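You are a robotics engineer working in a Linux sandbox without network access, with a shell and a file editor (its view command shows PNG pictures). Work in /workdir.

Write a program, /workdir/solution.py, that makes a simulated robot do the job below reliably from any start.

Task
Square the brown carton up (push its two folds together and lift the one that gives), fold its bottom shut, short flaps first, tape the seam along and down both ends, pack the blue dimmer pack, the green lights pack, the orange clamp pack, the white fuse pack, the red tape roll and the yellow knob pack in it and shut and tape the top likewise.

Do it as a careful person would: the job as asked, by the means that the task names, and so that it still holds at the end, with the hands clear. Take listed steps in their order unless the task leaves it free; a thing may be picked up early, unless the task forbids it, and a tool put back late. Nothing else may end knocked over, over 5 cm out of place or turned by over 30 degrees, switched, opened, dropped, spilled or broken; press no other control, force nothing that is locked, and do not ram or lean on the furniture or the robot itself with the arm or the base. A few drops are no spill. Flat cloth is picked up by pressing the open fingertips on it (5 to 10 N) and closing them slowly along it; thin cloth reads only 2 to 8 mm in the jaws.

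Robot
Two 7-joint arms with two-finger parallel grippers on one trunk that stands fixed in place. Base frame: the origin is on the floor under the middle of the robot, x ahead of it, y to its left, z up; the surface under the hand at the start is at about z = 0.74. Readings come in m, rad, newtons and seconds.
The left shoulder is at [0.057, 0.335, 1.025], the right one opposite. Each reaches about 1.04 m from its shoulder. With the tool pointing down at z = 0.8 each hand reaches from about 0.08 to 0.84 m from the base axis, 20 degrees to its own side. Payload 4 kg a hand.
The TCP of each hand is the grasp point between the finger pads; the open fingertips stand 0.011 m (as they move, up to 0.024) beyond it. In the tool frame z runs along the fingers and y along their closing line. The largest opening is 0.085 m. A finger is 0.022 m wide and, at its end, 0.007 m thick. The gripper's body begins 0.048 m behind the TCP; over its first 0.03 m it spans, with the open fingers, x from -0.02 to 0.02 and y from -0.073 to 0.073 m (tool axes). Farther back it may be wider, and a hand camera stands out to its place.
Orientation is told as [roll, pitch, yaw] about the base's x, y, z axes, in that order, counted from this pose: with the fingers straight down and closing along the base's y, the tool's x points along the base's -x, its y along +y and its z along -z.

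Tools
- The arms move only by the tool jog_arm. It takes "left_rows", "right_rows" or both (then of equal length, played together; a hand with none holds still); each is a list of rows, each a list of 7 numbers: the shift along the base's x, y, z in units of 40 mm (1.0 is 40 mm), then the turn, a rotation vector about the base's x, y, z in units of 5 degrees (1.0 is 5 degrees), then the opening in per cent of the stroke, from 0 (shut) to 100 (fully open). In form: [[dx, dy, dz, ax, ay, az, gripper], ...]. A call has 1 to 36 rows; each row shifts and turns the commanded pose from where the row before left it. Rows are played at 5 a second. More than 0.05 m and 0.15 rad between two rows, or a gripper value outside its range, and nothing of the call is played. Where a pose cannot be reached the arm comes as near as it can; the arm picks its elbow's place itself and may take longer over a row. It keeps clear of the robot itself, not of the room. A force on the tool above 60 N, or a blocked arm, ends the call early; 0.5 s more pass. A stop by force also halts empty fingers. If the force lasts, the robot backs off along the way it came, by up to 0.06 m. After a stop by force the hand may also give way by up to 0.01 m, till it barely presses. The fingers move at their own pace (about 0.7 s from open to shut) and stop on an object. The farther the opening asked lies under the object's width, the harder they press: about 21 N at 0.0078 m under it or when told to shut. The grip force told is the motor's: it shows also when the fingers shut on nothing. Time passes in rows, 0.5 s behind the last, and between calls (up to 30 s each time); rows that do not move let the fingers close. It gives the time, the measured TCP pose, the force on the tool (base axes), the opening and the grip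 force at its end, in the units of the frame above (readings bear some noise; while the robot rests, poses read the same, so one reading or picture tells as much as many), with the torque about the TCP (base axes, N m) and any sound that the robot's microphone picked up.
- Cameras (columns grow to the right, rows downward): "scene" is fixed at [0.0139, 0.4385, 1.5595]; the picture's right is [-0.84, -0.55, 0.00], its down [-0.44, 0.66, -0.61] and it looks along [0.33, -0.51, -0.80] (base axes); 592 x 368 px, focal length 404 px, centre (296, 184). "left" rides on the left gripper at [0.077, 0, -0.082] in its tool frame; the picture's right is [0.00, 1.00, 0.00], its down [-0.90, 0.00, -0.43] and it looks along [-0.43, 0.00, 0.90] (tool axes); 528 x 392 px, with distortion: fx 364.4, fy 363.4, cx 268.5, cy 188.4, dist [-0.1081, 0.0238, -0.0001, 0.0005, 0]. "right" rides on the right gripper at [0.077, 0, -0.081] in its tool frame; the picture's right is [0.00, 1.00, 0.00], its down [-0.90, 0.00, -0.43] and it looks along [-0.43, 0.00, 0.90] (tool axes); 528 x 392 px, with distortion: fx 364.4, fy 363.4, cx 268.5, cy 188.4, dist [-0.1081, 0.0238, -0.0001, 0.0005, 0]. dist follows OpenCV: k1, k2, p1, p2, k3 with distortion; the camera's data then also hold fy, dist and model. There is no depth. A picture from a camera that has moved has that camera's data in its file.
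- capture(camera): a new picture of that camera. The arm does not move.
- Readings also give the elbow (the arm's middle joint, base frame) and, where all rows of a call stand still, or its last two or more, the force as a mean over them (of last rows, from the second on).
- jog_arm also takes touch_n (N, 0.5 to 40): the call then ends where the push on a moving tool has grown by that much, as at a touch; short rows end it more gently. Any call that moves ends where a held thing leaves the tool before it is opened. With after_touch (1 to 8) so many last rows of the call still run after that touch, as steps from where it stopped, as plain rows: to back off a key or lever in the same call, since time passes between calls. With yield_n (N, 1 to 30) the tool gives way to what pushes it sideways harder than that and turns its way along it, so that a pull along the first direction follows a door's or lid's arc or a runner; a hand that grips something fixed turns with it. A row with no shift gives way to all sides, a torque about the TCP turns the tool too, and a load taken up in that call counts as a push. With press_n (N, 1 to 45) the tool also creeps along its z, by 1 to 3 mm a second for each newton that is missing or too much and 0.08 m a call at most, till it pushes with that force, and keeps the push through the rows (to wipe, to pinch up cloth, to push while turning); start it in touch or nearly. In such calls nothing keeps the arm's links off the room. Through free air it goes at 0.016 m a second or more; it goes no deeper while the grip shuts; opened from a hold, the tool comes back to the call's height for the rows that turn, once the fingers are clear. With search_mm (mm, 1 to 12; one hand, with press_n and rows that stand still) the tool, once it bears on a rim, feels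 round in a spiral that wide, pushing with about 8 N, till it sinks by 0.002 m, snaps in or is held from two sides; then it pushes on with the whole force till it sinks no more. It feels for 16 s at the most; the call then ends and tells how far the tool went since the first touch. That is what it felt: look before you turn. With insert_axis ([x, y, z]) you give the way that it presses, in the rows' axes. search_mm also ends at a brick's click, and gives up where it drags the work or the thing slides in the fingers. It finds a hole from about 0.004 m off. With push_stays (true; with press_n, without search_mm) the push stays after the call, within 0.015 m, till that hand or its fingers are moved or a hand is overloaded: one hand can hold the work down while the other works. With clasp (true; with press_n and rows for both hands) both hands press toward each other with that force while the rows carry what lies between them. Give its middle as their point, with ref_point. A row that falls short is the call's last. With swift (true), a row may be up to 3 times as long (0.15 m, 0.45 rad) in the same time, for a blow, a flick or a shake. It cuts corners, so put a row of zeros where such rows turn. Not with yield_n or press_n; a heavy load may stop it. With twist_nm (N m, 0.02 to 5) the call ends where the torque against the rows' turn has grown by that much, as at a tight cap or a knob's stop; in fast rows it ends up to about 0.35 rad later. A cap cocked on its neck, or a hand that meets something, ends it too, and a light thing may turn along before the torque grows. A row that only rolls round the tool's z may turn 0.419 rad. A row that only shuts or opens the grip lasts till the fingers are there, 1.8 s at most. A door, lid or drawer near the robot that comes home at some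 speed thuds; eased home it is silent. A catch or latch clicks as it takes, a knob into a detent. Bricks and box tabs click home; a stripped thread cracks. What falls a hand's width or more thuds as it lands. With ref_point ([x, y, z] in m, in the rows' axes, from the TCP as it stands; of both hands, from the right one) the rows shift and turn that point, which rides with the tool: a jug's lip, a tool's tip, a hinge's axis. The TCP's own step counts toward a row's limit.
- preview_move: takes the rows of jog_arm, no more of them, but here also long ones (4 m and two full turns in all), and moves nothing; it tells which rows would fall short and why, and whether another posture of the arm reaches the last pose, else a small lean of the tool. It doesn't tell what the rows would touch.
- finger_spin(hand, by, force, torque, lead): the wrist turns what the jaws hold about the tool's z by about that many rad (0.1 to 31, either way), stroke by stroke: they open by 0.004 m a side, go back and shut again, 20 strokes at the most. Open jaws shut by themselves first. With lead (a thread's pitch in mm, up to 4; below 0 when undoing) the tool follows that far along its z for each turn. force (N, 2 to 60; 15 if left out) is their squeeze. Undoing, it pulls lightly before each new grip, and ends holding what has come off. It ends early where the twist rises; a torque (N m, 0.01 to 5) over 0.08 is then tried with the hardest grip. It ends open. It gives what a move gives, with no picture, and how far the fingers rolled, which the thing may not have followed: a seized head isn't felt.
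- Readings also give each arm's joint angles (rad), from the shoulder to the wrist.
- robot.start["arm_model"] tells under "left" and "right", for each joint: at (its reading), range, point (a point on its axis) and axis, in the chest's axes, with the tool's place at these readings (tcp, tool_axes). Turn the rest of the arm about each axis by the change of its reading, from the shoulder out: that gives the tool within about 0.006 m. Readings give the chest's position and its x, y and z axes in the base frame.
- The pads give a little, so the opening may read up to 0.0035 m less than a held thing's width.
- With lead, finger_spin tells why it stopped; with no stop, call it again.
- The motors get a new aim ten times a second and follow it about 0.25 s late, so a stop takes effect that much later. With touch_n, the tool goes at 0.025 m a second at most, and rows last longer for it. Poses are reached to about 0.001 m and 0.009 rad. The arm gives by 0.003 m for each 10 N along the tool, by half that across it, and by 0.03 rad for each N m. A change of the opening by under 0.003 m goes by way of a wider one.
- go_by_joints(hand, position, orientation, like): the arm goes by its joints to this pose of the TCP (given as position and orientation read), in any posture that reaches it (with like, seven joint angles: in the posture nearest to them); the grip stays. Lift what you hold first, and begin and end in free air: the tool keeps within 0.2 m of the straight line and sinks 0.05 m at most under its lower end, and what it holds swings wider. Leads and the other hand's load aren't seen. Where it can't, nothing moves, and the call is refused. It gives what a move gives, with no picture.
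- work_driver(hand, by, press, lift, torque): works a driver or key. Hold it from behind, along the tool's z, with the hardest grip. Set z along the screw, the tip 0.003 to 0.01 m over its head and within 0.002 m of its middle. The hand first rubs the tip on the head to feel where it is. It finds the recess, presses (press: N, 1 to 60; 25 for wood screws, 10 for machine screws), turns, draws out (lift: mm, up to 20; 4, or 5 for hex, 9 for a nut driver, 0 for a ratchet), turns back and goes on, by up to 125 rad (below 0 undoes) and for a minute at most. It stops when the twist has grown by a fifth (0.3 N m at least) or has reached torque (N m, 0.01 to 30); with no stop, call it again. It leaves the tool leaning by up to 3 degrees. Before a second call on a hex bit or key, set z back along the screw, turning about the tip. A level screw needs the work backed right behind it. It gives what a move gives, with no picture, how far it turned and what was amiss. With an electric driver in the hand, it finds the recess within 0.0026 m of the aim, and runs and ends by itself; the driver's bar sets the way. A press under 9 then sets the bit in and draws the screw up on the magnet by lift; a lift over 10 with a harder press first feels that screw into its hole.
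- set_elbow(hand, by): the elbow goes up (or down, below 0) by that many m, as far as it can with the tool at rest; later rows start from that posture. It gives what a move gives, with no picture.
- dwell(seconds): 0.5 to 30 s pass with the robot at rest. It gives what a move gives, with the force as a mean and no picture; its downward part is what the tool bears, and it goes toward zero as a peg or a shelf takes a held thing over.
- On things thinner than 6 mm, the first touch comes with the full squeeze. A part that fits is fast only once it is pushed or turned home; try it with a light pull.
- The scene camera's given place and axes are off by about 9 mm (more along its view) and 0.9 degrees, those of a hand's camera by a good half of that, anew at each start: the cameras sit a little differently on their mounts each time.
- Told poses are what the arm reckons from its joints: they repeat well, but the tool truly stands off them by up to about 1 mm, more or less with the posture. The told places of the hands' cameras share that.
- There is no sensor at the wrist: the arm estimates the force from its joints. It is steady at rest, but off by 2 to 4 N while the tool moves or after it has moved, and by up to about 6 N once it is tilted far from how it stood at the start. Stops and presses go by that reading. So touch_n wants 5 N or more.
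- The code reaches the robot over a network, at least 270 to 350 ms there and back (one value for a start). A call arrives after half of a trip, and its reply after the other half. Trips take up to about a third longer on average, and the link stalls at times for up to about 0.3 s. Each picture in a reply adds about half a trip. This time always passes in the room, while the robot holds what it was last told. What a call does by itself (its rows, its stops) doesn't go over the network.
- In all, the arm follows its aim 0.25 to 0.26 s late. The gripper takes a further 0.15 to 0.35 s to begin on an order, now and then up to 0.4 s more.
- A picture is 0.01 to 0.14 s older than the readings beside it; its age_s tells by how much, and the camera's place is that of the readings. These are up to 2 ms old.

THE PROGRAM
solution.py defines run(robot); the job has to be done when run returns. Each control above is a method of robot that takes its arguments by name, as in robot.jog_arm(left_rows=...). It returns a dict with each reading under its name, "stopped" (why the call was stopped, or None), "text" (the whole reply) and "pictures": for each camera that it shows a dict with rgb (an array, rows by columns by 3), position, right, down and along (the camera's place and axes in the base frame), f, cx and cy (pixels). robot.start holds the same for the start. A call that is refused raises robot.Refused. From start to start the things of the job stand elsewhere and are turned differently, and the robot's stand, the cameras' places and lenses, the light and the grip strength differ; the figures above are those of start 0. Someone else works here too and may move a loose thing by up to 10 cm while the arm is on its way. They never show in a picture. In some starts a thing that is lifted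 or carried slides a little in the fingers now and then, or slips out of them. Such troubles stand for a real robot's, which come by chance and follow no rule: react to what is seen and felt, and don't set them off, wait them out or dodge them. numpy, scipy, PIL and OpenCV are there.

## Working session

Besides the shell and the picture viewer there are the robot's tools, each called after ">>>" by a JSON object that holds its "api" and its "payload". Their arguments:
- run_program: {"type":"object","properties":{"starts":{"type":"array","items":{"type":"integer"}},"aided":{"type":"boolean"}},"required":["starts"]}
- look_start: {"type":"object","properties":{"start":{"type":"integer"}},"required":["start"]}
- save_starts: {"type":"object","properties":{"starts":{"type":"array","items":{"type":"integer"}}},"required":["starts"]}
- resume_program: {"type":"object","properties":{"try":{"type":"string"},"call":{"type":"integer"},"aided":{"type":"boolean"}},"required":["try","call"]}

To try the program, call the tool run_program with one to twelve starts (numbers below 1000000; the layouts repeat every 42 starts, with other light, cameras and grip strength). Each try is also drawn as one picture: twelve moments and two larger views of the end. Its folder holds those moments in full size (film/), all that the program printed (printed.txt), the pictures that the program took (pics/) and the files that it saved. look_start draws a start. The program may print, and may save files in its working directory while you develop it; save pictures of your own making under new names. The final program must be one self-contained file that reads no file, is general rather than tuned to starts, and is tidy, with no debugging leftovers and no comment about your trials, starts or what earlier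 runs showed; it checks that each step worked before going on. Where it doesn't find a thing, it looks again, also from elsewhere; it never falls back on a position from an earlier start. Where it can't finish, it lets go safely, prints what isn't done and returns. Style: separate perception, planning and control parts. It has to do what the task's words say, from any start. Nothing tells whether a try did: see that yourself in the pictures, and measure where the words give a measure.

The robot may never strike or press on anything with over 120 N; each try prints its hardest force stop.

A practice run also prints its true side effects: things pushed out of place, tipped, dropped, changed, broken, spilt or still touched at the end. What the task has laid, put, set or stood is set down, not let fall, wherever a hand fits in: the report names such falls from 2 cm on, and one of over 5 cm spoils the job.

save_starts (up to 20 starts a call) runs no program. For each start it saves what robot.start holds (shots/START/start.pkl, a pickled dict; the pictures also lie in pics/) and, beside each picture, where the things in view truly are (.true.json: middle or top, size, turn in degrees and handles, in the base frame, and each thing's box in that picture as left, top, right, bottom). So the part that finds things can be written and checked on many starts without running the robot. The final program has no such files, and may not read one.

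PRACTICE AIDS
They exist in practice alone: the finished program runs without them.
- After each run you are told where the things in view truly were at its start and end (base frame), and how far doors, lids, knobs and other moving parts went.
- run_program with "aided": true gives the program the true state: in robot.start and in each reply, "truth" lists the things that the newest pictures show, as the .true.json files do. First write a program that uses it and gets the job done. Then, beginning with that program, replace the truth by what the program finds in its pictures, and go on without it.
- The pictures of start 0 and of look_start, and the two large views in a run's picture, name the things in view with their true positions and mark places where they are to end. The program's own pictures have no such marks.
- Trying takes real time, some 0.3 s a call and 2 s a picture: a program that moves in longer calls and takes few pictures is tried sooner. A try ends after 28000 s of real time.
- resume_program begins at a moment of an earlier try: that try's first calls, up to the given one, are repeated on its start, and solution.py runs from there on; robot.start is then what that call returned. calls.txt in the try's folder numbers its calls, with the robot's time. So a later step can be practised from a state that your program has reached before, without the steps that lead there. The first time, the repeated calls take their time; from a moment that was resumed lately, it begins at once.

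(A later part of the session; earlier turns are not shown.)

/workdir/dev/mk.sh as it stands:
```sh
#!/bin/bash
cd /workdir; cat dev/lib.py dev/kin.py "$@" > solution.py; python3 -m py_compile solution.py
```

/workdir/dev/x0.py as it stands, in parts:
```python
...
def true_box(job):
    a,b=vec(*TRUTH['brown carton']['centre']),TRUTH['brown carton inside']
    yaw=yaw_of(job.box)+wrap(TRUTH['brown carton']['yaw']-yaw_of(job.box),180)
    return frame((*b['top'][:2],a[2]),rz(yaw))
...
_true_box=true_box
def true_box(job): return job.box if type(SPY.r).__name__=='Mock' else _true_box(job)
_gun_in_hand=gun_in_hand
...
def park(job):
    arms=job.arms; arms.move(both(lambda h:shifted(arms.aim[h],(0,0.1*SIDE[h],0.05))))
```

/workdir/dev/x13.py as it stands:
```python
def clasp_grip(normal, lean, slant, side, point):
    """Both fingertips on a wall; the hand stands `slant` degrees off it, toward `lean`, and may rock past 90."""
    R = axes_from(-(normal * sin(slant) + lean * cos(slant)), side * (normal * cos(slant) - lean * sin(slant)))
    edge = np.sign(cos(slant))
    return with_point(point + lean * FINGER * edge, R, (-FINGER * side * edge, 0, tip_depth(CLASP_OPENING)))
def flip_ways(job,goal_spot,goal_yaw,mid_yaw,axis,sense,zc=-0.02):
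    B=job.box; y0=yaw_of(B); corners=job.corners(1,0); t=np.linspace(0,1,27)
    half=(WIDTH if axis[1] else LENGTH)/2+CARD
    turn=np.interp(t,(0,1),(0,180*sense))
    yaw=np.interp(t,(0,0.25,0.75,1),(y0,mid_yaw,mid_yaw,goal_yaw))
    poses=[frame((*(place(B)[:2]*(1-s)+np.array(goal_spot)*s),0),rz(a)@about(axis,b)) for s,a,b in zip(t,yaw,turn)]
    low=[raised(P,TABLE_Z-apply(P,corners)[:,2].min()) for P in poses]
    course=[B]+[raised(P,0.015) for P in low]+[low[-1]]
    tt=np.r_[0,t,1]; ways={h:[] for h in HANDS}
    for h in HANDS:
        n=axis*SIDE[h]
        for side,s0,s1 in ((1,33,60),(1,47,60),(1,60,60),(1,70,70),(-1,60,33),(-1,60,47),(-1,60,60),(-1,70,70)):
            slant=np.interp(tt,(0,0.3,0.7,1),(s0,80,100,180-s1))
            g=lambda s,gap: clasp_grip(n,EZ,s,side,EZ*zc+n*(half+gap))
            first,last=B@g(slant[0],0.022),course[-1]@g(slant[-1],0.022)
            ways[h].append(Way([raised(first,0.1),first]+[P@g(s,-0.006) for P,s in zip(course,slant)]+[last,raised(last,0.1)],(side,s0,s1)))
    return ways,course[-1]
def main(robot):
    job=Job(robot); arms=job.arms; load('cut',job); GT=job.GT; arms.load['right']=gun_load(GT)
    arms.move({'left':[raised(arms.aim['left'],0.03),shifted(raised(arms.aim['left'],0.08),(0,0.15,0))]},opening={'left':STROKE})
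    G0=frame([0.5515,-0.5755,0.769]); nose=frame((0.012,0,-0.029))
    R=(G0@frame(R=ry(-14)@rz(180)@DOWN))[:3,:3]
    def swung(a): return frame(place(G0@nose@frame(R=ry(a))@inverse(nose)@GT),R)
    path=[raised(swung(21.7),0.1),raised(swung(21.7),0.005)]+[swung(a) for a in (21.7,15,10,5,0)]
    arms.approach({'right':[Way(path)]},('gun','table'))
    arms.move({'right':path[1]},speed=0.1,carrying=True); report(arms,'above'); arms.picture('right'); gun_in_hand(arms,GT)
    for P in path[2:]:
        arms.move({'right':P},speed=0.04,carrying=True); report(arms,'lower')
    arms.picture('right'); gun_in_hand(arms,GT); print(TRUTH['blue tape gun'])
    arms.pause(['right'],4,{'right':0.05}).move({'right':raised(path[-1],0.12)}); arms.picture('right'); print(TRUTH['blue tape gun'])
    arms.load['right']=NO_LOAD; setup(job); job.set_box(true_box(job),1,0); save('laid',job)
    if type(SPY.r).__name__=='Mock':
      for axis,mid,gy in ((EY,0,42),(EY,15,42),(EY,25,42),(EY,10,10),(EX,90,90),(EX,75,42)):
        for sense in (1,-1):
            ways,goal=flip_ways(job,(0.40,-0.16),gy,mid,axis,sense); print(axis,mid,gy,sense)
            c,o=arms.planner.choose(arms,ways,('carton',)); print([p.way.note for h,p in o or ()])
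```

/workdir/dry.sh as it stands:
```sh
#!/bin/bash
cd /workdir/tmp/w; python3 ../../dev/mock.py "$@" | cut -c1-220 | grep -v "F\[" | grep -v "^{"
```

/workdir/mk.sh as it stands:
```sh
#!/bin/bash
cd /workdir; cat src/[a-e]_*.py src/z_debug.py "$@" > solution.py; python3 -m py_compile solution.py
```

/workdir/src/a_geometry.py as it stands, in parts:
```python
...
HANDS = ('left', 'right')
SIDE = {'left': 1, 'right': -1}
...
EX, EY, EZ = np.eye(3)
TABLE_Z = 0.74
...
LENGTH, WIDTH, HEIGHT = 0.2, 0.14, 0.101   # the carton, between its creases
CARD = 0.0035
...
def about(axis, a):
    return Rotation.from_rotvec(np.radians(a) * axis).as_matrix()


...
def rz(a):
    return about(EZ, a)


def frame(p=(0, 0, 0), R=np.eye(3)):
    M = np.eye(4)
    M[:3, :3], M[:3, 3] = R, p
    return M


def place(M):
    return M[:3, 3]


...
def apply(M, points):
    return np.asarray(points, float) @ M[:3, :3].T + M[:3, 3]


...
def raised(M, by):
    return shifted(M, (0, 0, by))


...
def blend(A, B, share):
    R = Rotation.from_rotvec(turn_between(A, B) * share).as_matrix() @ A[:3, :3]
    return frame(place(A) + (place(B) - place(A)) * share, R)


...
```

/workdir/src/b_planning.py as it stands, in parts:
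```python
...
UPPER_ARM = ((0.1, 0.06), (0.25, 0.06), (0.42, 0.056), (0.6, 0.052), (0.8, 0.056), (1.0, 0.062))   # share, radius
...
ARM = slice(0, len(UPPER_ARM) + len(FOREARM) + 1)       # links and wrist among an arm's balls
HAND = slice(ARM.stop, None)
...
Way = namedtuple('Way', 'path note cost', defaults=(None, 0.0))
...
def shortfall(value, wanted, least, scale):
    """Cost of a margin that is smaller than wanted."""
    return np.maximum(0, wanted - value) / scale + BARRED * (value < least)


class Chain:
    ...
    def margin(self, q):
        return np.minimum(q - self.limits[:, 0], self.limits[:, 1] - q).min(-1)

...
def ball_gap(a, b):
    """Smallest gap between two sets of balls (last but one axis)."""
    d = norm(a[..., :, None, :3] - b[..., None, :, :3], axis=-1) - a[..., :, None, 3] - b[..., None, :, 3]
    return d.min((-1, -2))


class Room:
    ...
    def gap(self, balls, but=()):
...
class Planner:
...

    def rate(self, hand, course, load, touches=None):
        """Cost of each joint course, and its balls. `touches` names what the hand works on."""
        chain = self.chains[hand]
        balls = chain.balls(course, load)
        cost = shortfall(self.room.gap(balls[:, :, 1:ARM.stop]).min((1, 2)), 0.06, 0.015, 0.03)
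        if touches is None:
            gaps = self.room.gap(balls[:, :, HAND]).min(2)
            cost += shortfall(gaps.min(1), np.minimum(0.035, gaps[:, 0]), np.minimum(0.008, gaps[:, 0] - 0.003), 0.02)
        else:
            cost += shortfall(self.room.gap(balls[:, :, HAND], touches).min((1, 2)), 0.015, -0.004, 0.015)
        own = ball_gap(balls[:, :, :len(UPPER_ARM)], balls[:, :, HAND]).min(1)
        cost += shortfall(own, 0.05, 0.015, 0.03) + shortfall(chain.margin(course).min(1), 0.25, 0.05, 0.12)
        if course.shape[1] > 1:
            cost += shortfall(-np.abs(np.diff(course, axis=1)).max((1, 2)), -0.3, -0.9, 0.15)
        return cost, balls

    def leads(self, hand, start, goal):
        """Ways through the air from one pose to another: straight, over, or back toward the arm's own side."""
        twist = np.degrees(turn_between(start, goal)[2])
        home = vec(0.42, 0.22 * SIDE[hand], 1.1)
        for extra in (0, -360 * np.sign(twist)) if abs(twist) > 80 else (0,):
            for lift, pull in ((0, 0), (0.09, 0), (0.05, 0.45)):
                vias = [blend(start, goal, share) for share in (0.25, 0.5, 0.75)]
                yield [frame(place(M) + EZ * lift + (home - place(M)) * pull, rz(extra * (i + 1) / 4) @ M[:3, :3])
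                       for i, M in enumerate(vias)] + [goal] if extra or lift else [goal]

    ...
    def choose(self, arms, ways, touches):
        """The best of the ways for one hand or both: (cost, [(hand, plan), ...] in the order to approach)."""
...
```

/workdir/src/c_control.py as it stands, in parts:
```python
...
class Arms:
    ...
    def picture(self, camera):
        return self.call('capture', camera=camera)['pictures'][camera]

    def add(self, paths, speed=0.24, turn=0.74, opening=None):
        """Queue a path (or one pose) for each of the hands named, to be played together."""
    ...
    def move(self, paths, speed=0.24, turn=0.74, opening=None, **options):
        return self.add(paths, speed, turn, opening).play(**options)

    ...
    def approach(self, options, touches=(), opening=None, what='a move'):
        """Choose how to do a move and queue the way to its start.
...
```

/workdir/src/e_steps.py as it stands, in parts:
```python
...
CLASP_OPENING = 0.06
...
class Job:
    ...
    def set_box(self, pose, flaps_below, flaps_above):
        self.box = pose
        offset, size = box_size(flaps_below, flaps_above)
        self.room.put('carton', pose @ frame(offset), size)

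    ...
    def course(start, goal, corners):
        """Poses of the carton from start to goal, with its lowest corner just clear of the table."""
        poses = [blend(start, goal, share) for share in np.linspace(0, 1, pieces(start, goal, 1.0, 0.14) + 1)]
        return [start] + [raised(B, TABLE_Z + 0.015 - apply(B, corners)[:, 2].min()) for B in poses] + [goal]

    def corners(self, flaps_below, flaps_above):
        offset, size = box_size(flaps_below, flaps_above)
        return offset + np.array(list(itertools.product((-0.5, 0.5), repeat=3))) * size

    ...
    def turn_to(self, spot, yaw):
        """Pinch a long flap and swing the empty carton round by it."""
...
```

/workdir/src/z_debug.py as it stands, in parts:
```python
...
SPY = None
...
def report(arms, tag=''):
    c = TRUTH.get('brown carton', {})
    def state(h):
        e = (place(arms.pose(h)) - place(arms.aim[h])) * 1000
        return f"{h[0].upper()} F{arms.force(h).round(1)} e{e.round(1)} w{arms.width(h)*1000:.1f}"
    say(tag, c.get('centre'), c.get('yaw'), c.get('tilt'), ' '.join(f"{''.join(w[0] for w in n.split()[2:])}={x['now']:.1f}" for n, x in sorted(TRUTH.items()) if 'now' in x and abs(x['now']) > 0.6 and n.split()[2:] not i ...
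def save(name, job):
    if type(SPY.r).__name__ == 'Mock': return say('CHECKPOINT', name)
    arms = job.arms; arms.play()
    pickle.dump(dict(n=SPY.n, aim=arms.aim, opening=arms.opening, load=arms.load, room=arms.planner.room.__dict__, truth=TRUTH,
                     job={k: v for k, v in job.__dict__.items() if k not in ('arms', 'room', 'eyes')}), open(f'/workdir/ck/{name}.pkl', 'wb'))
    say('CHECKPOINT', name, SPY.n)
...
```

```bash
cd /workdir; python3 - <<'E'
p='src/b_planning.py'; s=open(p).read()
a=s.index("    def rate(self"); b=s.index("    def leads(self")
s=s[:a]+'''    def rate(self, hand, course, load, touches=None):
        """Cost of each joint course, and its balls.

        `touches` names what the hand works on. Without it the course leads through the air,
        and it is enough that no margin gets smaller than it is at the start.
        """
        chain = self.chains[hand]
        balls = chain.balls(course, load)
        margins = [(self.room.gap(balls[:, :, 1:ARM.stop]).min(2), 0.06, 0.015, 0.03),
                   (ball_gap(balls[:, :, :len(UPPER_ARM)], balls[:, :, HAND]), 0.05, 0.015, 0.02),
                   (chain.margin(course), 0.25, 0.05, 0.12)]
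        if touches is None:
            margins.append((self.room.gap(balls[:, :, HAND]).min(2), 0.035, 0.008, 0.02))
            margins = [(m, np.minimum(wanted, m[:, 0]), np.minimum(least, m[:, 0] - 0.15 * scale), scale)
                       for m, wanted, least, scale in margins]
        else:
            margins.append((self.room.gap(balls[:, :, HAND], touches).min(2), 0.015, -0.004, 0.015))
        cost = sum(shortfall(m.min(1), *limits) for m, *limits in margins)
        if course.shape[1] > 1:
            cost += shortfall(-np.abs(np.diff(course, axis=1)).max((1, 2)), -0.3, -0.9, 0.15)
        return cost, balls

'''+s[b:]
open(p,'w').write(s)
E
./mk.sh dev/x0.py dev/x13.py; NOWHY=1 ./dry.sh 19
```

```text
===== 19
[113 2s]   plan 0.1s cost 1.3 [('r', '1.3', 0, 0, [1.5, -0.3, 2.1, 2.1, 0.2, 0.7, 0.5])]
[125 22s] CHECKPOINT laid
[0. 1. 0.] 0 42 1
[125 22s]   plan 0.0s cost 100.0 []
[]
[0. 1. 0.] 0 42 -1
[125 22s]   plan 0.0s cost 100.0 []
[]
[0. 1. 0.] 15 42 1
[125 22s]   plan 0.0s cost 100.0 []
[]
[0. 1. 0.] 15 42 -1
[125 22s]   plan 0.0s cost 100.0 []
[]
[0. 1. 0.] 25 42 1
[125 22s]   plan 0.0s cost 100.0 []
[]
[0. 1. 0.] 25 42 -1
[125 22s]   plan 0.0s cost 100.0 []
[]
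[0. 1. 0.] 10 10 1
[125 22s]   plan 1.4s cost 100.0 []
[]
[0. 1. 0.] 10 10 -1
[125 22s]   plan 0.0s cost 100.0 []
[]
[1. 0. 0.] 90 90 1
[125 22s]   plan 0.0s cost 100.0 []
[]
[1. 0. 0.] 90 90 -1
[125 22s]   plan 0.0s cost 100.0 []
[]
[1. 0. 0.] 75 42 1
[125 22s]   plan 0.0s cost 100.0 []
[]
[1. 0. 0.] 75 42 -1
[125 22s]   plan 0.0s cost 100.0 []
[]
```

```bash
cd /workdir; ./dry.sh 19 | grep -A17 -E "^\[0. 1. 0.\] (15 42 1|10 10 1|10 10 -1)" | cut -c1-130
```

```text
[0. 1. 0.] 15 42 1
[125 22s]   plan 0.0s cost 100.0 []
      0 left span 0.22-0.38 cost 104.0 arm 0.015 hand 0.018@(21, 3) own 0.139 margin -0.05@(31, 3) jump 0.24 miss 0.012 n 0/41
      1 left span 0.22-0.31 cost 110.8 arm 0.016 hand 0.018@(18, 3) own 0.146 margin -0.86@(37, 4) jump 0.26 miss 0.021 n 0/38
      2 left span 0.22-0.31 no posture
      3 left span 0.20-0.30 no posture
      4 left span 0.22-0.36 no posture
      5 left span 0.22-0.31 no posture
      6 left span 0.22-0.31 no posture
      7 left span 0.20-0.30 no posture
      0 right span 0.45-0.61 cost 105.7 arm -0.065 hand 0.020@(25, 4) own 0.159 margin 0.06@(0, 5) jump 0.12 miss 0.006 n 0/44
      1 right span 0.45-0.61 cost 105.8 arm -0.068 hand 0.020@(24, 4) own 0.167 margin 0.06@(42, 4) jump 0.12 miss 0.006 n 0/43
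      2 right span 0.45-0.61 cost 203.6 arm 0.007 hand 0.018@(3, 4) own 0.155 margin 0.04@(3, 4) jump 0.16 miss 0.006 n 0/38
      3 right span 0.45-0.64 cost 306.0 arm -0.019 hand -0.005@(3, 4) own 0.138 margin 0.01@(36, 5) jump 0.16 miss 0.007 n 0/37
      4 right span 0.43-0.61 cost 101.8 arm 0.006 hand 0.022@(19, 0) own 0.186 margin 0.28@(0, 5) jump 0.17 miss 0.012 n 0/41
      5 right span 0.44-0.61 cost 101.8 arm 0.006 hand 0.022@(19, 0) own 0.186 margin 0.28@(0, 5) jump 0.16 miss 0.010 n 0/38
      6 right span 0.45-0.61 cost 103.0 arm 0.006 hand -0.000@(34, 4) own 0.197 margin 0.23@(37, 5) jump 0.15 miss 0.007 n 0/38
      7 right span 0.45-0.64 cost 205.8 arm -0.019 hand -0.023@(33, 4) own 0.190 margin 0.17@(36, 5) jump 0.14 miss 0.007 n 0/37
--
[0. 1. 0.] 10 10 1
[125 22s]   plan 1.5s cost 100.0 []
      0 left span 0.26-0.38 cost 3.1 arm 0.015 hand 0.018@(21, 3) own 0.211 margin 0.05@(29, 3) jump 0.21 miss 0.019 n 1/40
      1 left span 0.26-0.34 cost 104.6 arm 0.016 hand 0.018@(19, 3) own 0.170 margin -0.12@(37, 6) jump 0.25 miss 0.024 n 0/38
      2 left span 0.23-0.33 no posture
      3 left span 0.21-0.33 no posture
      4 left span 0.23-0.40 no posture
      5 left span 0.23-0.34 no posture
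      6 left span 0.23-0.33 no posture
      7 left span 0.21-0.33 no posture
      0 right span 0.41-0.57 cost 101.9 arm 0.007 hand 0.020@(25, 0) own 0.134 margin 0.23@(28, 5) jump 0.15 miss 0.004 n 0/44
      1 right span 0.41-0.59 cost 101.8 arm 0.007 hand 0.020@(25, 0) own 0.137 margin 0.26@(28, 5) jump 0.15 miss 0.004 n 0/44
      2 right span 0.41-0.61 cost 102.0 arm 0.007 hand 0.018@(3, 4) own 0.145 margin 0.22@(0, 5) jump 0.15 miss 0.004 n 0/41
      3 right span 0.42-0.63 cost 204.4 arm 0.000 hand -0.005@(3, 4) own 0.143 margin 0.11@(0, 5) jump 0.13 miss 0.003 n 0/37
      4 right span 0.36-0.61 cost 101.8 arm 0.006 hand 0.020@(22, 0) own 0.186 margin 0.28@(0, 5) jump 0.12 miss 0.005 n 0/48
      5 right span 0.39-0.61 cost 101.8 arm 0.006 hand 0.020@(22, 0) own 0.186 margin 0.28@(0, 5) jump 0.19 miss 0.008 n 0/41
      6 right span 0.41-0.61 cost 101.8 arm 0.006 hand 0.020@(22, 0) own 0.186 margin 0.28@(0, 5) jump 0.15 miss 0.004 n 0/41
      7 right span 0.42-0.63 cost 103.1 arm 0.000 hand 0.003@(33, 3) own 0.182 margin 0.22@(0, 5) jump 0.13 miss 0.003 n 0/37
--
[0. 1. 0.] 10 10 -1
[125 22s]   plan 0.0s cost 100.0 []
      0 left span 0.24-0.38 cost 103.6 arm 0.015 hand 0.018@(25, 4) own 0.189 margin -0.01@(15, 3) jump 0.21 miss 0.009 n 0/44
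      1 left span 0.23-0.37 cost 103.7 arm 0.015 hand 0.018@(25, 4) own 0.185 margin -0.02@(14, 3) jump 0.18 miss 0.008 n 0/44
      2 left span 0.23-0.37 no posture
      3 left span 0.21-0.36 no posture
      4 left span 0.23-0.40 no posture
      5 left span 0.23-0.38 no posture
      6 left span 0.23-0.37 no posture
      7 left span 0.21-0.36 no posture
      0 right span 0.42-0.57 cost 101.8 arm 0.006 hand 0.024@(21, 0) own 0.185 margin 0.27@(19, 5) jump 0.17 miss 0.012 n 0/40
      1 right span 0.43-0.59 cost 101.8 arm 0.006 hand 0.024@(19, 0) own 0.205 margin 0.26@(0, 5) jump 0.17 miss 0.008 n 0/38
      2 right span 0.44-0.61 cost 102.9 arm -0.007 hand 0.018@(3, 4) own 0.196 margin 0.18@(0, 5) jump 0.17 miss 0.009 n 0/37
      3 right span 0.44-0.63 cost 205.7 arm -0.061 hand -0.005@(3, 4) own 0.199 margin 0.20@(0, 5) jump 0.12 miss 0.007 n 0/37
      4 right span 0.40-0.61 cost 204.5 arm 0.007 hand 0.024@(18, 0) own 0.161 margin -0.07@(40, 4) jump 0.17 miss 0.009 n 0/44
      5 right span 0.42-0.61 cost 203.9 arm 0.007 hand 0.024@(18, 0) own 0.161 margin -0.00@(33, 4) jump 0.17 miss 0.009 n 0/37
      6 right span 0.44-0.61 cost 203.6 arm 0.004 hand 0.024@(18, 0) own 0.161 margin 0.04@(33, 4) jump 0.17 miss 0.009 n 0/37
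      7 right span 0.44-0.63 cost 207.8 arm -0.061 hand 0.003@(33, 3) own 0.177 margin -0.11@(32, 1) jump 0.13 miss 0.004 n 0/37
```

```bash
cd /workdir; python3 - <<'E'
s=open('dev/x13.py').read()
a=s.index('def flip_ways'); b=s.index('def main')
s=s[:a]+'''def flip_ways(job,spot,mid_yaw,axis,sense,zc=-0.02):
    B=job.box; corners=job.corners(1,0)
    half=(WIDTH if axis[1] else LENGTH)/2+CARD
    mid=frame((*spot,place(B)[2]),rz(mid_yaw))
    poses=[blend(B,mid,s) for s in np.linspace(0,1,6)]+[mid@frame(R=about(axis,sense*a)) for a in np.linspace(0,180,25)[1:]]
    low=[raised(P,TABLE_Z-apply(P,corners)[:,2].min()) for P in poses]
    course=[B]+[raised(P,0.015) for P in low]+[low[-1]]
    tt=np.r_[np.zeros(7),np.linspace(0,1,25)[1:],1]; ways={h:[] for h in HANDS}
    for h in HANDS:
        n=axis*SIDE[h]
        for side,s0,s1 in ((1,33,60),(1,47,60),(1,33,72),(1,47,72),(1,60,72),(-1,60,33),(-1,60,47),(-1,60,60)):
            slant=np.interp(tt,(0,0.3,0.7,1),(s0,80,100,180-s1))
            g=lambda s,gap: clasp_grip(n,EZ,s,side,EZ*zc+n*(half+gap))
            first,last=B@g(slant[0],0.022),course[-1]@g(slant[-1],0.022)
            ways[h].append(Way([raised(first,0.1),first]+[P@g(s,-0.006) for P,s in zip(course,slant)]+[last,raised(last,0.1)],(side,s0,s1)))
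    return ways,course[-1]
'''+s[b:s.index("    if type(SPY.r)")]+'''    if type(SPY.r).__name__=='Mock':
      for spot,mid in (((0.42,-0.08),0),((0.42,-0.08),10),((0.44,-0.11),-10),((0.40,-0.05),0)):
        for sense in (1,-1):
            ways,goal=flip_ways(job,spot,mid,EY,sense); print(spot,mid,sense)
            c,o=arms.planner.choose(arms,ways,('carton',)); print([p.way.note for h,p in o or ()])
'''
open('dev/x13.py','w').write(s)
E
./mk.sh dev/x0.py dev/x13.py; WHY=1 ./dry.sh 19 | grep -v "no posture" | grep -v "cost [23]0"| cut -c1-150 | head -100
```

```text
===== 19
[113 2s]   plan 0.1s cost 1.3 [('r', '1.3', 0, 0, [1.5, -0.3, 2.1, 2.1, 0.2, 0.7, 0.5])]
      0 right span 0.31-0.39 cost 0.5 arm 0.052 hand 0.079@(7, 12) own 0.215 margin 0.22@(8, 3) jump 0.12 miss 0.005 n 37/9
[125 22s] CHECKPOINT laid
(0.42, -0.08) 0 1
[125 22s]   plan 1.8s cost 100.0 []
      0 left span 0.30-0.44 cost 2.6 arm 0.025 hand -0.000@(29, 6) own 0.203 margin 0.20@(36, 3) jump 0.29 miss 0.018 n 2/47
      1 left span 0.27-0.42 cost 4.0 arm 0.015 hand -0.000@(22, 6) own 0.199 margin 0.11@(3, 3) jump 0.35 miss 0.019 n 2/40
      2 left span 0.32-0.44 cost 2.3 arm 0.025 hand -0.001@(42, 2) own 0.203 margin 0.24@(35, 3) jump 0.27 miss 0.018 n 1/47
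      3 left span 0.27-0.42 cost 104.3 arm 0.011 hand -0.001@(35, 2) own 0.153 margin 0.06@(3, 3) jump 0.31 miss 0.023 n 0/40
      0 right span 0.33-0.57 cost 101.8 arm 0.007 hand 0.051@(29, 7) own 0.127 margin 0.27@(37, 3) jump 0.19 miss 0.006 n 0/47
      1 right span 0.33-0.59 cost 101.8 arm 0.007 hand 0.045@(3, 5) own 0.148 margin 0.28@(30, 3) jump 0.20 miss 0.014 n 0/40
      2 right span 0.35-0.57 cost 101.8 arm 0.007 hand 0.050@(42, 2) own 0.128 margin 0.30@(46, 5) jump 0.16 miss 0.006 n 0/47
      3 right span 0.35-0.59 cost 101.8 arm 0.007 hand 0.045@(3, 5) own 0.149 margin 0.28@(3, 4) jump 0.17 miss 0.014 n 0/40
      4 right span 0.35-0.61 cost 102.0 arm 0.007 hand 0.018@(3, 4) own 0.156 margin 0.22@(0, 5) jump 0.18 miss 0.020 n 0/40
      5 right span 0.29-0.61 cost 102.6 arm 0.006 hand 0.051@(22, 6) own 0.183 margin 0.15@(33, 3) jump 0.24 miss 0.013 n 0/47
      6 right span 0.31-0.61 cost 102.1 arm 0.006 hand 0.051@(22, 6) own 0.191 margin 0.22@(30, 3) jump 0.29 miss 0.013 n 0/40
      7 right span 0.33-0.61 cost 101.8 arm 0.006 hand 0.038@(35, 5) own 0.186 margin 0.28@(0, 5) jump 0.23 miss 0.019 n 0/40
[]
(0.42, -0.08) 0 -1
[125 22s]   plan 1.9s cost 100.0 []
      0 left span 0.29-0.44 cost 104.0 arm 0.000 hand -0.000@(29, 7) own 0.202 margin 0.18@(19, 3) jump 0.35 miss 0.026 n 0/47
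      1 left span 0.27-0.44 cost 4.1 arm 0.017 hand -0.000@(22, 7) own 0.168 margin 0.06@(3, 3) jump 0.32 miss 0.024 n 1/40
      2 left span 0.29-0.44 cost 104.1 arm 0.000 hand -0.001@(42, 2) own 0.202 margin 0.18@(19, 3) jump 0.35 miss 0.026 n 0/47
      3 left span 0.27-0.44 cost 104.1 arm 0.014 hand -0.001@(35, 2) own 0.218 margin 0.10@(3, 3) jump 0.32 miss 0.036 n 0/40
      0 right span 0.30-0.57 cost 102.2 arm 0.006 hand 0.051@(29, 6) own 0.185 margin 0.20@(18, 3) jump 0.18 miss 0.007 n 0/47
      1 right span 0.32-0.59 cost 101.8 arm 0.006 hand 0.045@(3, 5) own 0.195 margin 0.26@(14, 3) jump 0.26 miss 0.014 n 0/40
      2 right span 0.30-0.57 cost 102.2 arm 0.006 hand 0.050@(42, 2) own 0.185 margin 0.20@(18, 3) jump 0.18 miss 0.007 n 0/47
      3 right span 0.32-0.59 cost 101.8 arm 0.006 hand 0.045@(3, 5) own 0.195 margin 0.26@(14, 3) jump 0.26 miss 0.014 n 0/40
      4 right span 0.34-0.61 cost 102.6 arm -0.000 hand 0.018@(3, 4) own 0.196 margin 0.18@(0, 5) jump 0.19 miss 0.018 n 0/40
      5 right span 0.34-0.61 cost 102.5 arm 0.007 hand 0.051@(22, 7) own 0.161 margin 0.16@(0, 5) jump 0.19 miss 0.017 n 0/47
      6 right span 0.34-0.61 cost 102.5 arm 0.007 hand 0.051@(22, 7) own 0.161 margin 0.16@(0, 5) jump 0.19 miss 0.017 n 0/40
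      7 right span 0.34-0.61 cost 102.5 arm 0.007 hand 0.038@(35, 5) own 0.161 margin 0.16@(0, 5) jump 0.19 miss 0.017 n 0/40
[]
(0.42, -0.08) 10 1
[125 22s]   plan 1.5s cost 100.0 []
      0 left span 0.24-0.38 cost 104.2 arm 0.023 hand -0.000@(29, 6) own 0.192 margin 0.01@(36, 3) jump 0.25 miss 0.012 n 0/47
      1 left span 0.24-0.36 cost 107.5 arm 0.023 hand -0.000@(22, 6) own 0.153 margin -0.37@(39, 2) jump 0.28 miss 0.016 n 0/40
      2 left span 0.26-0.38 cost 4.0 arm 0.023 hand -0.001@(43, 2) own 0.193 margin 0.06@(35, 3) jump 0.25 miss 0.012 n 5/47
      3 left span 0.26-0.36 cost 105.3 arm 0.017 hand -0.001@(35, 2) own 0.145 margin -0.09@(39, 6) jump 0.25 miss 0.017 n 0/40
      0 right span 0.39-0.57 cost 101.9 arm 0.007 hand 0.051@(29, 7) own 0.160 margin 0.24@(1, 4) jump 0.18 miss 0.006 n 0/47
      1 right span 0.39-0.59 cost 101.8 arm 0.007 hand 0.045@(3, 5) own 0.164 margin 0.28@(3, 4) jump 0.18 miss 0.011 n 0/40
      2 right span 0.41-0.57 cost 101.9 arm 0.007 hand 0.050@(42, 2) own 0.161 margin 0.24@(1, 4) jump 0.15 miss 0.003 n 0/47
      3 right span 0.41-0.59 cost 101.8 arm 0.007 hand 0.045@(3, 5) own 0.164 margin 0.28@(3, 4) jump 0.16 miss 0.011 n 0/40
      4 right span 0.41-0.61 cost 102.0 arm 0.007 hand 0.018@(3, 4) own 0.172 margin 0.22@(0, 5) jump 0.15 miss 0.010 n 0/40
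      5 right span 0.35-0.61 cost 101.8 arm 0.006 hand 0.051@(22, 6) own 0.186 margin 0.28@(0, 5) jump 0.16 miss 0.009 n 0/47
      6 right span 0.37-0.61 cost 101.8 arm 0.006 hand 0.051@(22, 6) own 0.186 margin 0.28@(0, 5) jump 0.23 miss 0.010 n 0/40
      7 right span 0.39-0.61 cost 101.8 arm 0.006 hand 0.038@(35, 5) own 0.186 margin 0.28@(0, 5) jump 0.18 miss 0.009 n 0/40
[]
(0.42, -0.08) 10 -1
[125 22s]   plan 0.0s cost 100.0 []
      0 left span 0.24-0.38 cost 105.3 arm 0.018 hand -0.000@(29, 7) own 0.198 margin -0.01@(20, 3) jump 0.40 miss 0.036 n 0/47
      1 left span 0.25-0.37 cost 104.1 arm 0.024 hand -0.000@(22, 7) own 0.200 margin 0.02@(14, 3) jump 0.26 miss 0.025 n 0/40
      2 left span 0.24-0.38 cost 105.3 arm 0.018 hand -0.001@(43, 2) own 0.198 margin -0.01@(20, 3) jump 0.40 miss 0.036 n 0/47
      3 left span 0.25-0.37 cost 104.2 arm 0.024 hand -0.001@(35, 2) own 0.200 margin 0.02@(14, 3) jump 0.26 miss 0.025 n 0/40
      0 right span 0.37-0.57 cost 101.8 arm 0.006 hand 0.044@(29, 3) own 0.202 margin 0.37@(42, 6) jump 0.16 miss 0.007 n 0/47
      1 right span 0.39-0.59 cost 101.8 arm 0.006 hand 0.044@(22, 3) own 0.207 margin 0.26@(0, 5) jump 0.21 miss 0.011 n 0/40
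      2 right span 0.37-0.57 cost 101.8 arm 0.006 hand 0.044@(29, 3) own 0.202 margin 0.29@(42, 6) jump 0.16 miss 0.005 n 0/47
      3 right span 0.39-0.59 cost 101.8 arm 0.006 hand 0.044@(22, 3) own 0.207 margin 0.26@(0, 5) jump 0.21 miss 0.011 n 0/40
      4 right span 0.41-0.61 cost 102.4 arm 0.006 hand 0.018@(3, 4) own 0.196 margin 0.18@(0, 5) jump 0.17 miss 0.009 n 0/40
      5 right span 0.41-0.61 cost 102.9 arm 0.007 hand 0.051@(22, 7) own 0.161 margin 0.12@(43, 4) jump 0.17 miss 0.009 n 0/47
      6 right span 0.41-0.61 cost 102.5 arm 0.007 hand 0.051@(22, 7) own 0.161 margin 0.16@(0, 5) jump 0.18 miss 0.009 n 0/40
      7 right span 0.41-0.61 cost 102.5 arm 0.007 hand 0.038@(35, 5) own 0.161 margin 0.16@(0, 5) jump 0.17 miss 0.009 n 0/40
[]
(0.44, -0.11) -10 1
[125 22s]   plan 1.6s cost 100.0 []
      0 left span 0.34-0.53 cost 3.2 arm 0.022 hand 0.003@(34, 6) own 0.242 margin 0.31@(3, 3) jump 0.46 miss 0.020 n 6/52
      1 left span 0.27-0.51 cost 3.3 arm 0.022 hand 0.003@(27, 6) own 0.199 margin 0.11@(3, 3) jump 0.25 miss 0.011 n 2/45
      2 left span 0.34-0.53 cost 3.5 arm 0.022 hand -0.001@(47, 2) own 0.242 margin 0.31@(3, 3) jump 0.46 miss 0.020 n 6/52
      3 left span 0.27-0.51 cost 3.5 arm 0.022 hand -0.001@(40, 2) own 0.199 margin 0.11@(3, 3) jump 0.22 miss 0.011 n 2/45
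      0 right span 0.30-0.57 cost 102.5 arm 0.007 hand 0.051@(34, 7) own 0.135 margin 0.17@(42, 3) jump 0.21 miss 0.007 n 0/52
      1 right span 0.30-0.59 cost 102.4 arm 0.007 hand 0.045@(3, 5) own 0.146 margin 0.17@(35, 3) jump 0.22 miss 0.013 n 0/45
      2 right span 0.31-0.57 cost 102.0 arm 0.007 hand 0.050@(47, 2) own 0.135 margin 0.22@(40, 3) jump 0.16 miss 0.003 n 0/52
      3 right span 0.31-0.59 cost 102.0 arm 0.007 hand 0.045@(3, 5) own 0.140 margin 0.22@(33, 3) jump 0.16 miss 0.013 n 0/45
      4 right span 0.31-0.61 cost 102.0 arm 0.007 hand 0.018@(3, 4) own 0.149 margin 0.22@(0, 5) jump 0.18 miss 0.010 n 0/45
      5 right span 0.25-0.61 cost 106.2 arm -0.076 hand 0.051@(27, 6) own 0.173 margin 0.05@(38, 3) jump 0.20 miss 0.008 n 0/52
      6 right span 0.27-0.61 cost 103.1 arm 0.006 hand 0.051@(27, 6) own 0.160 margin 0.10@(35, 3) jump 0.30 miss 0.015 n 0/45
      7 right span 0.30-0.61 cost 102.4 arm 0.006 hand 0.038@(40, 5) own 0.179 margin 0.18@(35, 3) jump 0.23 miss 0.008 n 0/45
[]
(0.44, -0.11) -10 -1
[125 22s]   plan 1.9s cost 100.0 []
      0 left span 0.34-0.53 cost 4.3 arm 0.022 hand 0.006@(34, 7) own 0.186 margin 0.16@(37, 5) jump 0.55 miss 0.022 n 1/52
      1 left span 0.27-0.53 cost 3.6 arm 0.017 hand 0.006@(27, 7) own 0.192 margin 0.06@(3, 3) jump 0.24 miss 0.017 n 1/45
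      2 left span 0.34-0.53 cost 4.9 arm 0.022 hand -0.001@(47, 2) own 0.182 margin 0.15@(48, 6) jump 0.55 miss 0.022 n 1/52
      3 left span 0.27-0.53 cost 4.1 arm 0.017 hand -0.001@(40, 2) own 0.188 margin 0.06@(3, 3) jump 0.24 miss 0.017 n 1/45
      0 right span 0.27-0.57 cost 103.1 arm 0.006 hand 0.051@(34, 6) own 0.166 margin 0.09@(23, 3) jump 0.21 miss 0.009 n 0/52
      1 right span 0.29-0.59 cost 102.6 arm 0.006 hand 0.045@(3, 5) own 0.176 margin 0.16@(19, 3) jump 0.28 miss 0.016 n 0/45
      2 right span 0.27-0.57 cost 105.5 arm -0.071 hand 0.050@(47, 2) own 0.186 margin 0.11@(23, 3) jump 0.18 miss 0.010 n 0/52
      3 right span 0.29-0.59 cost 102.9 arm 0.006 hand 0.045@(3, 5) own 0.176 margin 0.12@(40, 6) jump 0.28 miss 0.016 n 0/45
      4 right span 0.31-0.61 cost 102.9 arm -0.008 hand 0.018@(3, 4) own 0.187 margin 0.18@(0, 5) jump 0.20 miss 0.007 n 0/45
      5 right span 0.31-0.61 cost 102.5 arm 0.007 hand 0.051@(27, 7) own 0.161 margin 0.16@(0, 5) jump 0.20 miss 0.007 n 0/52
      6 right span 0.31-0.61 cost 102.5 arm 0.007 hand 0.051@(27, 7) own 0.161 margin 0.16@(0, 5) jump 0.20 miss 0.010 n 0/45
      7 right span 0.31-0.61 cost 102.5 arm 0.007 hand 0.038@(40, 5) own 0.161 margin 0.16@(0, 5) jump 0.20 miss 0.008 n 0/45
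[]
(0.4, -0.05) 0 1
[125 22s]   plan 1.8s cost 100.0 []
      0 left span 0.28-0.42 cost 3.0 arm 0.028 hand -0.000@(29, 6) own 0.183 margin 0.14@(36, 3) jump 0.30 miss 0.025 n 3/47
      1 left span 0.27-0.40 cost 4.1 arm 0.018 hand -0.000@(22, 6) own 0.197 margin 0.11@(3, 3) jump 0.37 miss 0.027 n 1/40
      2 left span 0.30-0.42 cost 2.7 arm 0.028 hand -0.001@(42, 2) own 0.183 margin 0.18@(35, 3) jump 0.30 miss 0.025 n 3/47
      3 left span 0.27-0.40 cost 104.3 arm 0.011 hand -0.001@(35, 2) own 0.129 margin 0.06@(3, 3) jump 0.31 miss 0.025 n 0/40
```

```bash
cd /workdir; python3 - <<'E'
s=open('dev/x13.py').read()
s=s.replace("course=[B]+[raised(P,0.015) for P in low]+[low[-1]]","lift=np.interp(np.arange(30),(0,5,12,24,29),(0.015,0.015,0.05,0.06,0.03))\n    course=[B]+[raised(P,l) for P,l in zip(low,lift)]+[low[-1]]")
s=s.replace("zc=-0.02","zc=-0.028").replace("(((0.42,-0.08),0),((0.42,-0.08),10),((0.44,-0.11),-10),((0.40,-0.05),0))","(((0.42,-0.10),0),((0.42,-0.14),0),((0.42,-0.14),8),((0.42,-0.14),-8),((0.42,-0.18),0))")
open('dev/x13.py','w').write(s)
E
sed -i 's/self.room.gap(balls\[:, :, 1:ARM.stop\])/self.room.gap(balls[:, :, 2:ARM.stop])/' src/b_planning.py; sed -i 's/1:ARM.stop/2:ARM.stop/g' src/z_debug.py
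./mk.sh dev/x0.py dev/x13.py; NOWHY=1 ./dry.sh 19 | cut -c1-190 | head -100
```

```text
===== 19
[113 2s]   plan 0.1s cost 1.1 [('r', '1.1', 0, 0, [1.5, -0.3, 2.1, 2.1, 0.2, 0.7, 0.5])]
[125 22s] CHECKPOINT laid
(0.42, -0.1) 0 1
[125 22s]   plan 1.8s cost 2.6 [('l', '1.2', 0, 0, [0.4, 0.4, -0.9, 2.1, 1.2, 0.5, 1.8]), ('r', '1.3', 1, 0, [-0.1, 0.8, 0.1, 1.3, 2.6, -1.8, 2.6])]
[(1, 33, 60), (1, 47, 60)]
(0.42, -0.1) 0 -1
[125 22s]   plan 1.8s cost 3.3 [('l', '2.0', 0, 0, [0.2, 1.1, -1.8, 2.1, -1.5, -1.5, -1.5]), ('r', '1.3', 1, 0, [-0.1, 0.8, 0.2, 1.3, -0.6, 1.8, -0.5])]
[(1, 33, 60), (1, 47, 60)]
(0.42, -0.14) 0 1
[125 22s]   plan 1.8s cost 2.6 [('l', '1.2', 0, 0, [0.4, 0.4, -0.9, 2.1, 1.2, 0.5, 1.8]), ('r', '1.5', 1, 0, [-0.3, 0.8, -0.2, 1.3, 2.8, -1.7, 2.5])]
[(1, 33, 60), (1, 47, 60)]
(0.42, -0.14) 0 -1
[125 22s]   plan 1.8s cost 3.0 [('l', '1.8', 0, 0, [0.2, 1.1, -1.8, 2.1, -1.5, -1.5, -1.5]), ('r', '1.2', 0, 0, [0.1, 0.7, 0.3, 1.4, -0.5, 1.6, -0.5])]
[(1, 33, 60), (1, 33, 60)]
(0.42, -0.14) 8 1
[125 22s]   plan 1.8s cost 3.8 [('l', '2.3', 0, 0, [0.4, 0.4, -0.9, 2.1, 1.2, 0.5, 1.8]), ('r', '1.5', 1, 0, [-0.3, 0.8, -0.2, 1.3, 2.8, -1.7, 2.5])]
[(1, 33, 60), (1, 47, 60)]
(0.42, -0.14) 8 -1
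[125 22s]   plan 1.8s cost 4.0 [('l', '2.8', 0, 0, [0.2, 0.9, -1.6, 2.1, -1.6, -1.2, -1.5]), ('r', '1.2', 0, 0, [0.1, 0.7, 0.3, 1.4, -0.5, 1.6, -0.5])]
[(1, 33, 60), (1, 33, 60)]
(0.42, -0.14) -8 1
[125 22s]   plan 1.9s cost 2.5 [('l', '0.7', 0, 0, [0.4, 0.4, -0.9, 2.1, 1.2, 0.5, 1.8]), ('r', '1.8', 3, 0, [-0.1, 0.8, 0.1, 1.3, 2.6, -1.8, 2.6])]
[(1, 33, 60), (1, 47, 72)]
(0.42, -0.14) -8 -1
[125 22s]   plan 1.9s cost 3.6 [('l', '1.5', 0, 0, [0.4, 0.4, -0.9, 2.1, -2.0, -0.5, -1.3]), ('r', '2.1', 1, 0, [-0.1, 0.8, 0.2, 1.3, -0.6, 1.8, -0.5])]
[(1, 33, 60), (1, 47, 60)]
(0.42, -0.18) 0 1
[125 22s]   plan 1.8s cost 2.8 [('l', '1.3', 0, 0, [0.6, 0.3, -0.7, 2.1, 1.0, 0.4, 2.0]), ('r', '1.5', 1, 0, [-0.3, 0.8, -0.2, 1.3, 2.8, -1.7, 2.5])]
[(1, 33, 60), (1, 47, 60)]
(0.42, -0.18) 0 -1
[125 22s]   plan 1.9s cost 2.9 [('l', '1.7', 0, 0, [0.2, 1.1, -1.8, 2.1, -1.5, -1.5, -1.5]), ('r', '1.2', 0, 0, [0.1, 0.7, 0.3, 1.4, -0.5, 1.6, -0.5])]
[(1, 33, 60), (1, 33, 60)]
```

```bash
cd /workdir; python3 - <<'E'
s=open('dev/x13.py').read()
s=s[:s.index("    if type(SPY.r).__name__=='Mock':")]+'''    ways,goal=flip_ways(job,(0.42,-0.14),-4,EY,1)
    way=arms.approach(ways,('carton',),dict.fromkeys(HANDS,CLASP_OPENING)); path={h:way[h].path for h in HANDS}
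    arms.add({h:path[h][1] for h in HANDS}); arms.move({h:path[h][2] for h in HANDS},speed=0.05); report(arms,'clasped')
    for a in range(3,33,6):
        arms.move({h:path[h][a:a+6] for h in HANDS},speed=0.12,turn=0.5,carrying=True); arms.picture('scene'); report(arms,'flip')
    arms.move({h:path[h][-3] for h in HANDS},speed=0.04,carrying=True); report(arms,'set down')
    arms.add({h:path[h][-2] for h in HANDS},speed=0.05); arms.move({h:path[h][-1] for h in HANDS}); arms.picture('scene'); report(arms,'let go')
    job.set_box(frame(place(goal),rz(-4)),0,1); job.set_box(true_box(job),0,1); print(job.box); park(job); save('flipped',job)
    job.turn_to((0.41,-0.14),46); arms.picture('scene'); job.set_box(true_box(job),0,1); print(job.box); save('upright',job)
'''
open('dev/x13.py','w').write(s)
E
./mk.sh dev/x0.py dev/x13.py; NOWHY=1 ./dry.sh 19 | cut -c1-190 | head -100
```

```text
===== 19
[113 2s]   plan 0.1s cost 1.1 [('r', '1.1', 0, 0, [1.5, -0.3, 2.1, 2.1, 0.2, 0.7, 0.5])]
[125 22s] CHECKPOINT laid
[125 22s]   plan 2.1s cost 2.1 [('l', '0.7', 0, 0, [0.4, 0.4, -0.9, 2.1, 1.2, 0.5, 1.8]), ('r', '1.4', 1, 0, [-0.1, 0.8, 0.1, 1.3, 2.6, -1.8, 2.6])]
[[ 0.9976  0.0698  0.      0.42  ]
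 [-0.0698  0.9976  0.     -0.14  ]
 [ 0.      0.      1.      0.794 ]
 [ 0.      0.      0.      1.    ]]
[146 66s] CHECKPOINT flipped
[146 66s]   plan 0.6s cost 0.9 [('r', '0.9', 3, 1, None)]
[[ 0.6947 -0.7193  0.      0.41  ]
 [ 0.7193  0.6947  0.     -0.14  ]
 [ 0.      0.      1.      0.794 ]
 [ 0.      0.      0.      1.    ]]
[154 80s] CHECKPOINT upright
```

>>> {"api": "resume_program", "payload": {"try": "043_start61", "call": 112, "aided": true}}

```text
start 61: the program ran to its end; ended at 335 s after 44 calls; force stops 0; side effects: none; picture: runs/044_start61/film.png
truly, at the start (base frame, m): brown carton middle [0.37, -0.125, 0.742], turned -90.0 degrees; blue dimmer pack middle [0.49, 0.192, 0.771], turned -88.0 degrees; brown carton inside top [0.325, -0.125, 0.813], turned -90.0 degrees; green lights pack middle [0.49, 0.086, 0.771], turned -92.0 degrees; orange clamp pack middle [0.39, 0.192, 0.766], turned -93.0 degrees; white fuse pack middle [0.39, 0.086, 0.762], turned -86.0 degrees; red tape roll middle [0.292, 0.192, 0.76], turned -90.0 degrees; yellow knob pack middle [0.292, 0.086, 0.765], turned -94.0 degrees; carton leaflet middle [0.66, -0.195, 0.873], turned -90.0 degrees; brown carton front top flap middle [0.456, -0.125, 0.742], turned to 0.0 degrees (shut 90.0, open 0.0); brown carton left top flap middle [0.452, -0.095, 0.748], turned to 0.0 degrees (shut 90.0, open 0.0); brown carton back top flap middle [0.456, -0.265, 0.751], turned to 0.0 degrees (shut 90.0, open 0.0); brown carton left wall middle [0.37, -0.095, 0.748], turned to 2.0 degrees (shut 90.0, open 0.0); brown carton back wall middle [0.37, -0.265, 0.751], turned to 178.0 degrees (shut 90.0, open 0.0); goods board middle [0.39, 0.14, 0.745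], turned -90.0 degrees; brown carton left bottom flap middle [0.288, -0.095, 0.748], turned to 0.0 degrees (shut 90.0, open 0.0)
truly, at the end (base frame, m): brown carton middle [0.361, -0.088, 0.792], turned 46.0 degrees; blue dimmer pack middle [0.49, 0.192, 0.771], turned -88.0 degrees; brown carton inside top [0.413, -0.138, 0.748], turned 46.0 degrees; green lights pack middle [0.49, 0.086, 0.771], turned -92.0 degrees; orange clamp pack middle [0.39, 0.192, 0.766], turned -93.0 degrees; white fuse pack middle [0.39, 0.086, 0.762], turned -86.0 degrees; red tape roll middle [0.292, 0.192, 0.76], turned -90.0 degrees; yellow knob pack middle [0.292, 0.086, 0.765], turned -94.0 degrees; brown carton back top flap middle [0.469, -0.183, 0.879], turned to -0.4 degrees (shut 90.0, open 0.0); brown carton left top flap middle [0.344, -0.209, 0.875], turned to -0.0 degrees (shut 90.0, open 0.0); brown carton right top flap middle [0.485, -0.062, 0.875], turned to -0.0 degrees (shut 90.0, open 0.0); brown carton back wall middle [0.469, -0.183, 0.793], turned to 92.8 degrees (shut 90.0, open 0.0); brown carton front top flap middle [0.36, -0.088, 0.879], turned to -0.2 degrees (shut 90.0, open 0.0); brown carton left wall middle [0.344, -0.209, 0.793], turned to 87.2 degrees (shut 90.0, open 0.0); brown carton right wall middle [0.486, -0.062, 0.793], turned to 87.2 degrees (shut 90.0, open 0.0); brown carton back bottom flap middle [0.443, -0.158, 0.742], turned to 89.8 degrees (shut 90.0, open 0.0)
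truly, parts that move: brown carton front top flap turns from 90 (shut) to 0 (open) degrees: 0 at the start, -0.2 to 0.8 on the way, -0.2 at the end; brown carton left top flap turns from 90 (shut) to 0 (open) degrees: 0 at the start, 0 to 0 on the way, -0 at the end; brown carton back top flap turns from 90 (shut) to 0 (open) degrees: 0 at the start, -1.8 to 0.7 on the way, -0.4 at the end; brown carton left wall turns from 90 (shut) to 0 (open) degrees: 2 at the start, 2 to 87.2 on the way, 87.2 at the end; brown carton back wall turns from 90 (shut) to 0 (open) degrees: 178 at the start, 92.8 to 178 on the way, 92.8 at the end; brown carton left bottom flap turns from 90 (shut) to 0 (open) degrees: 0 at the start, 0 to 90.1 on the way, 89.9 at the end; brown carton front bottom flap turns from 90 (shut) to 0 (open) degrees: 90.4 at the start, 90.3 to 90.4 on the way, 90.3 at the end; brown carton back bottom flap turns from 90 (shut) to 0 (open) degrees: 90.2 at the start, 89.8 to 90.2 on the way, 89.8 at the end
```

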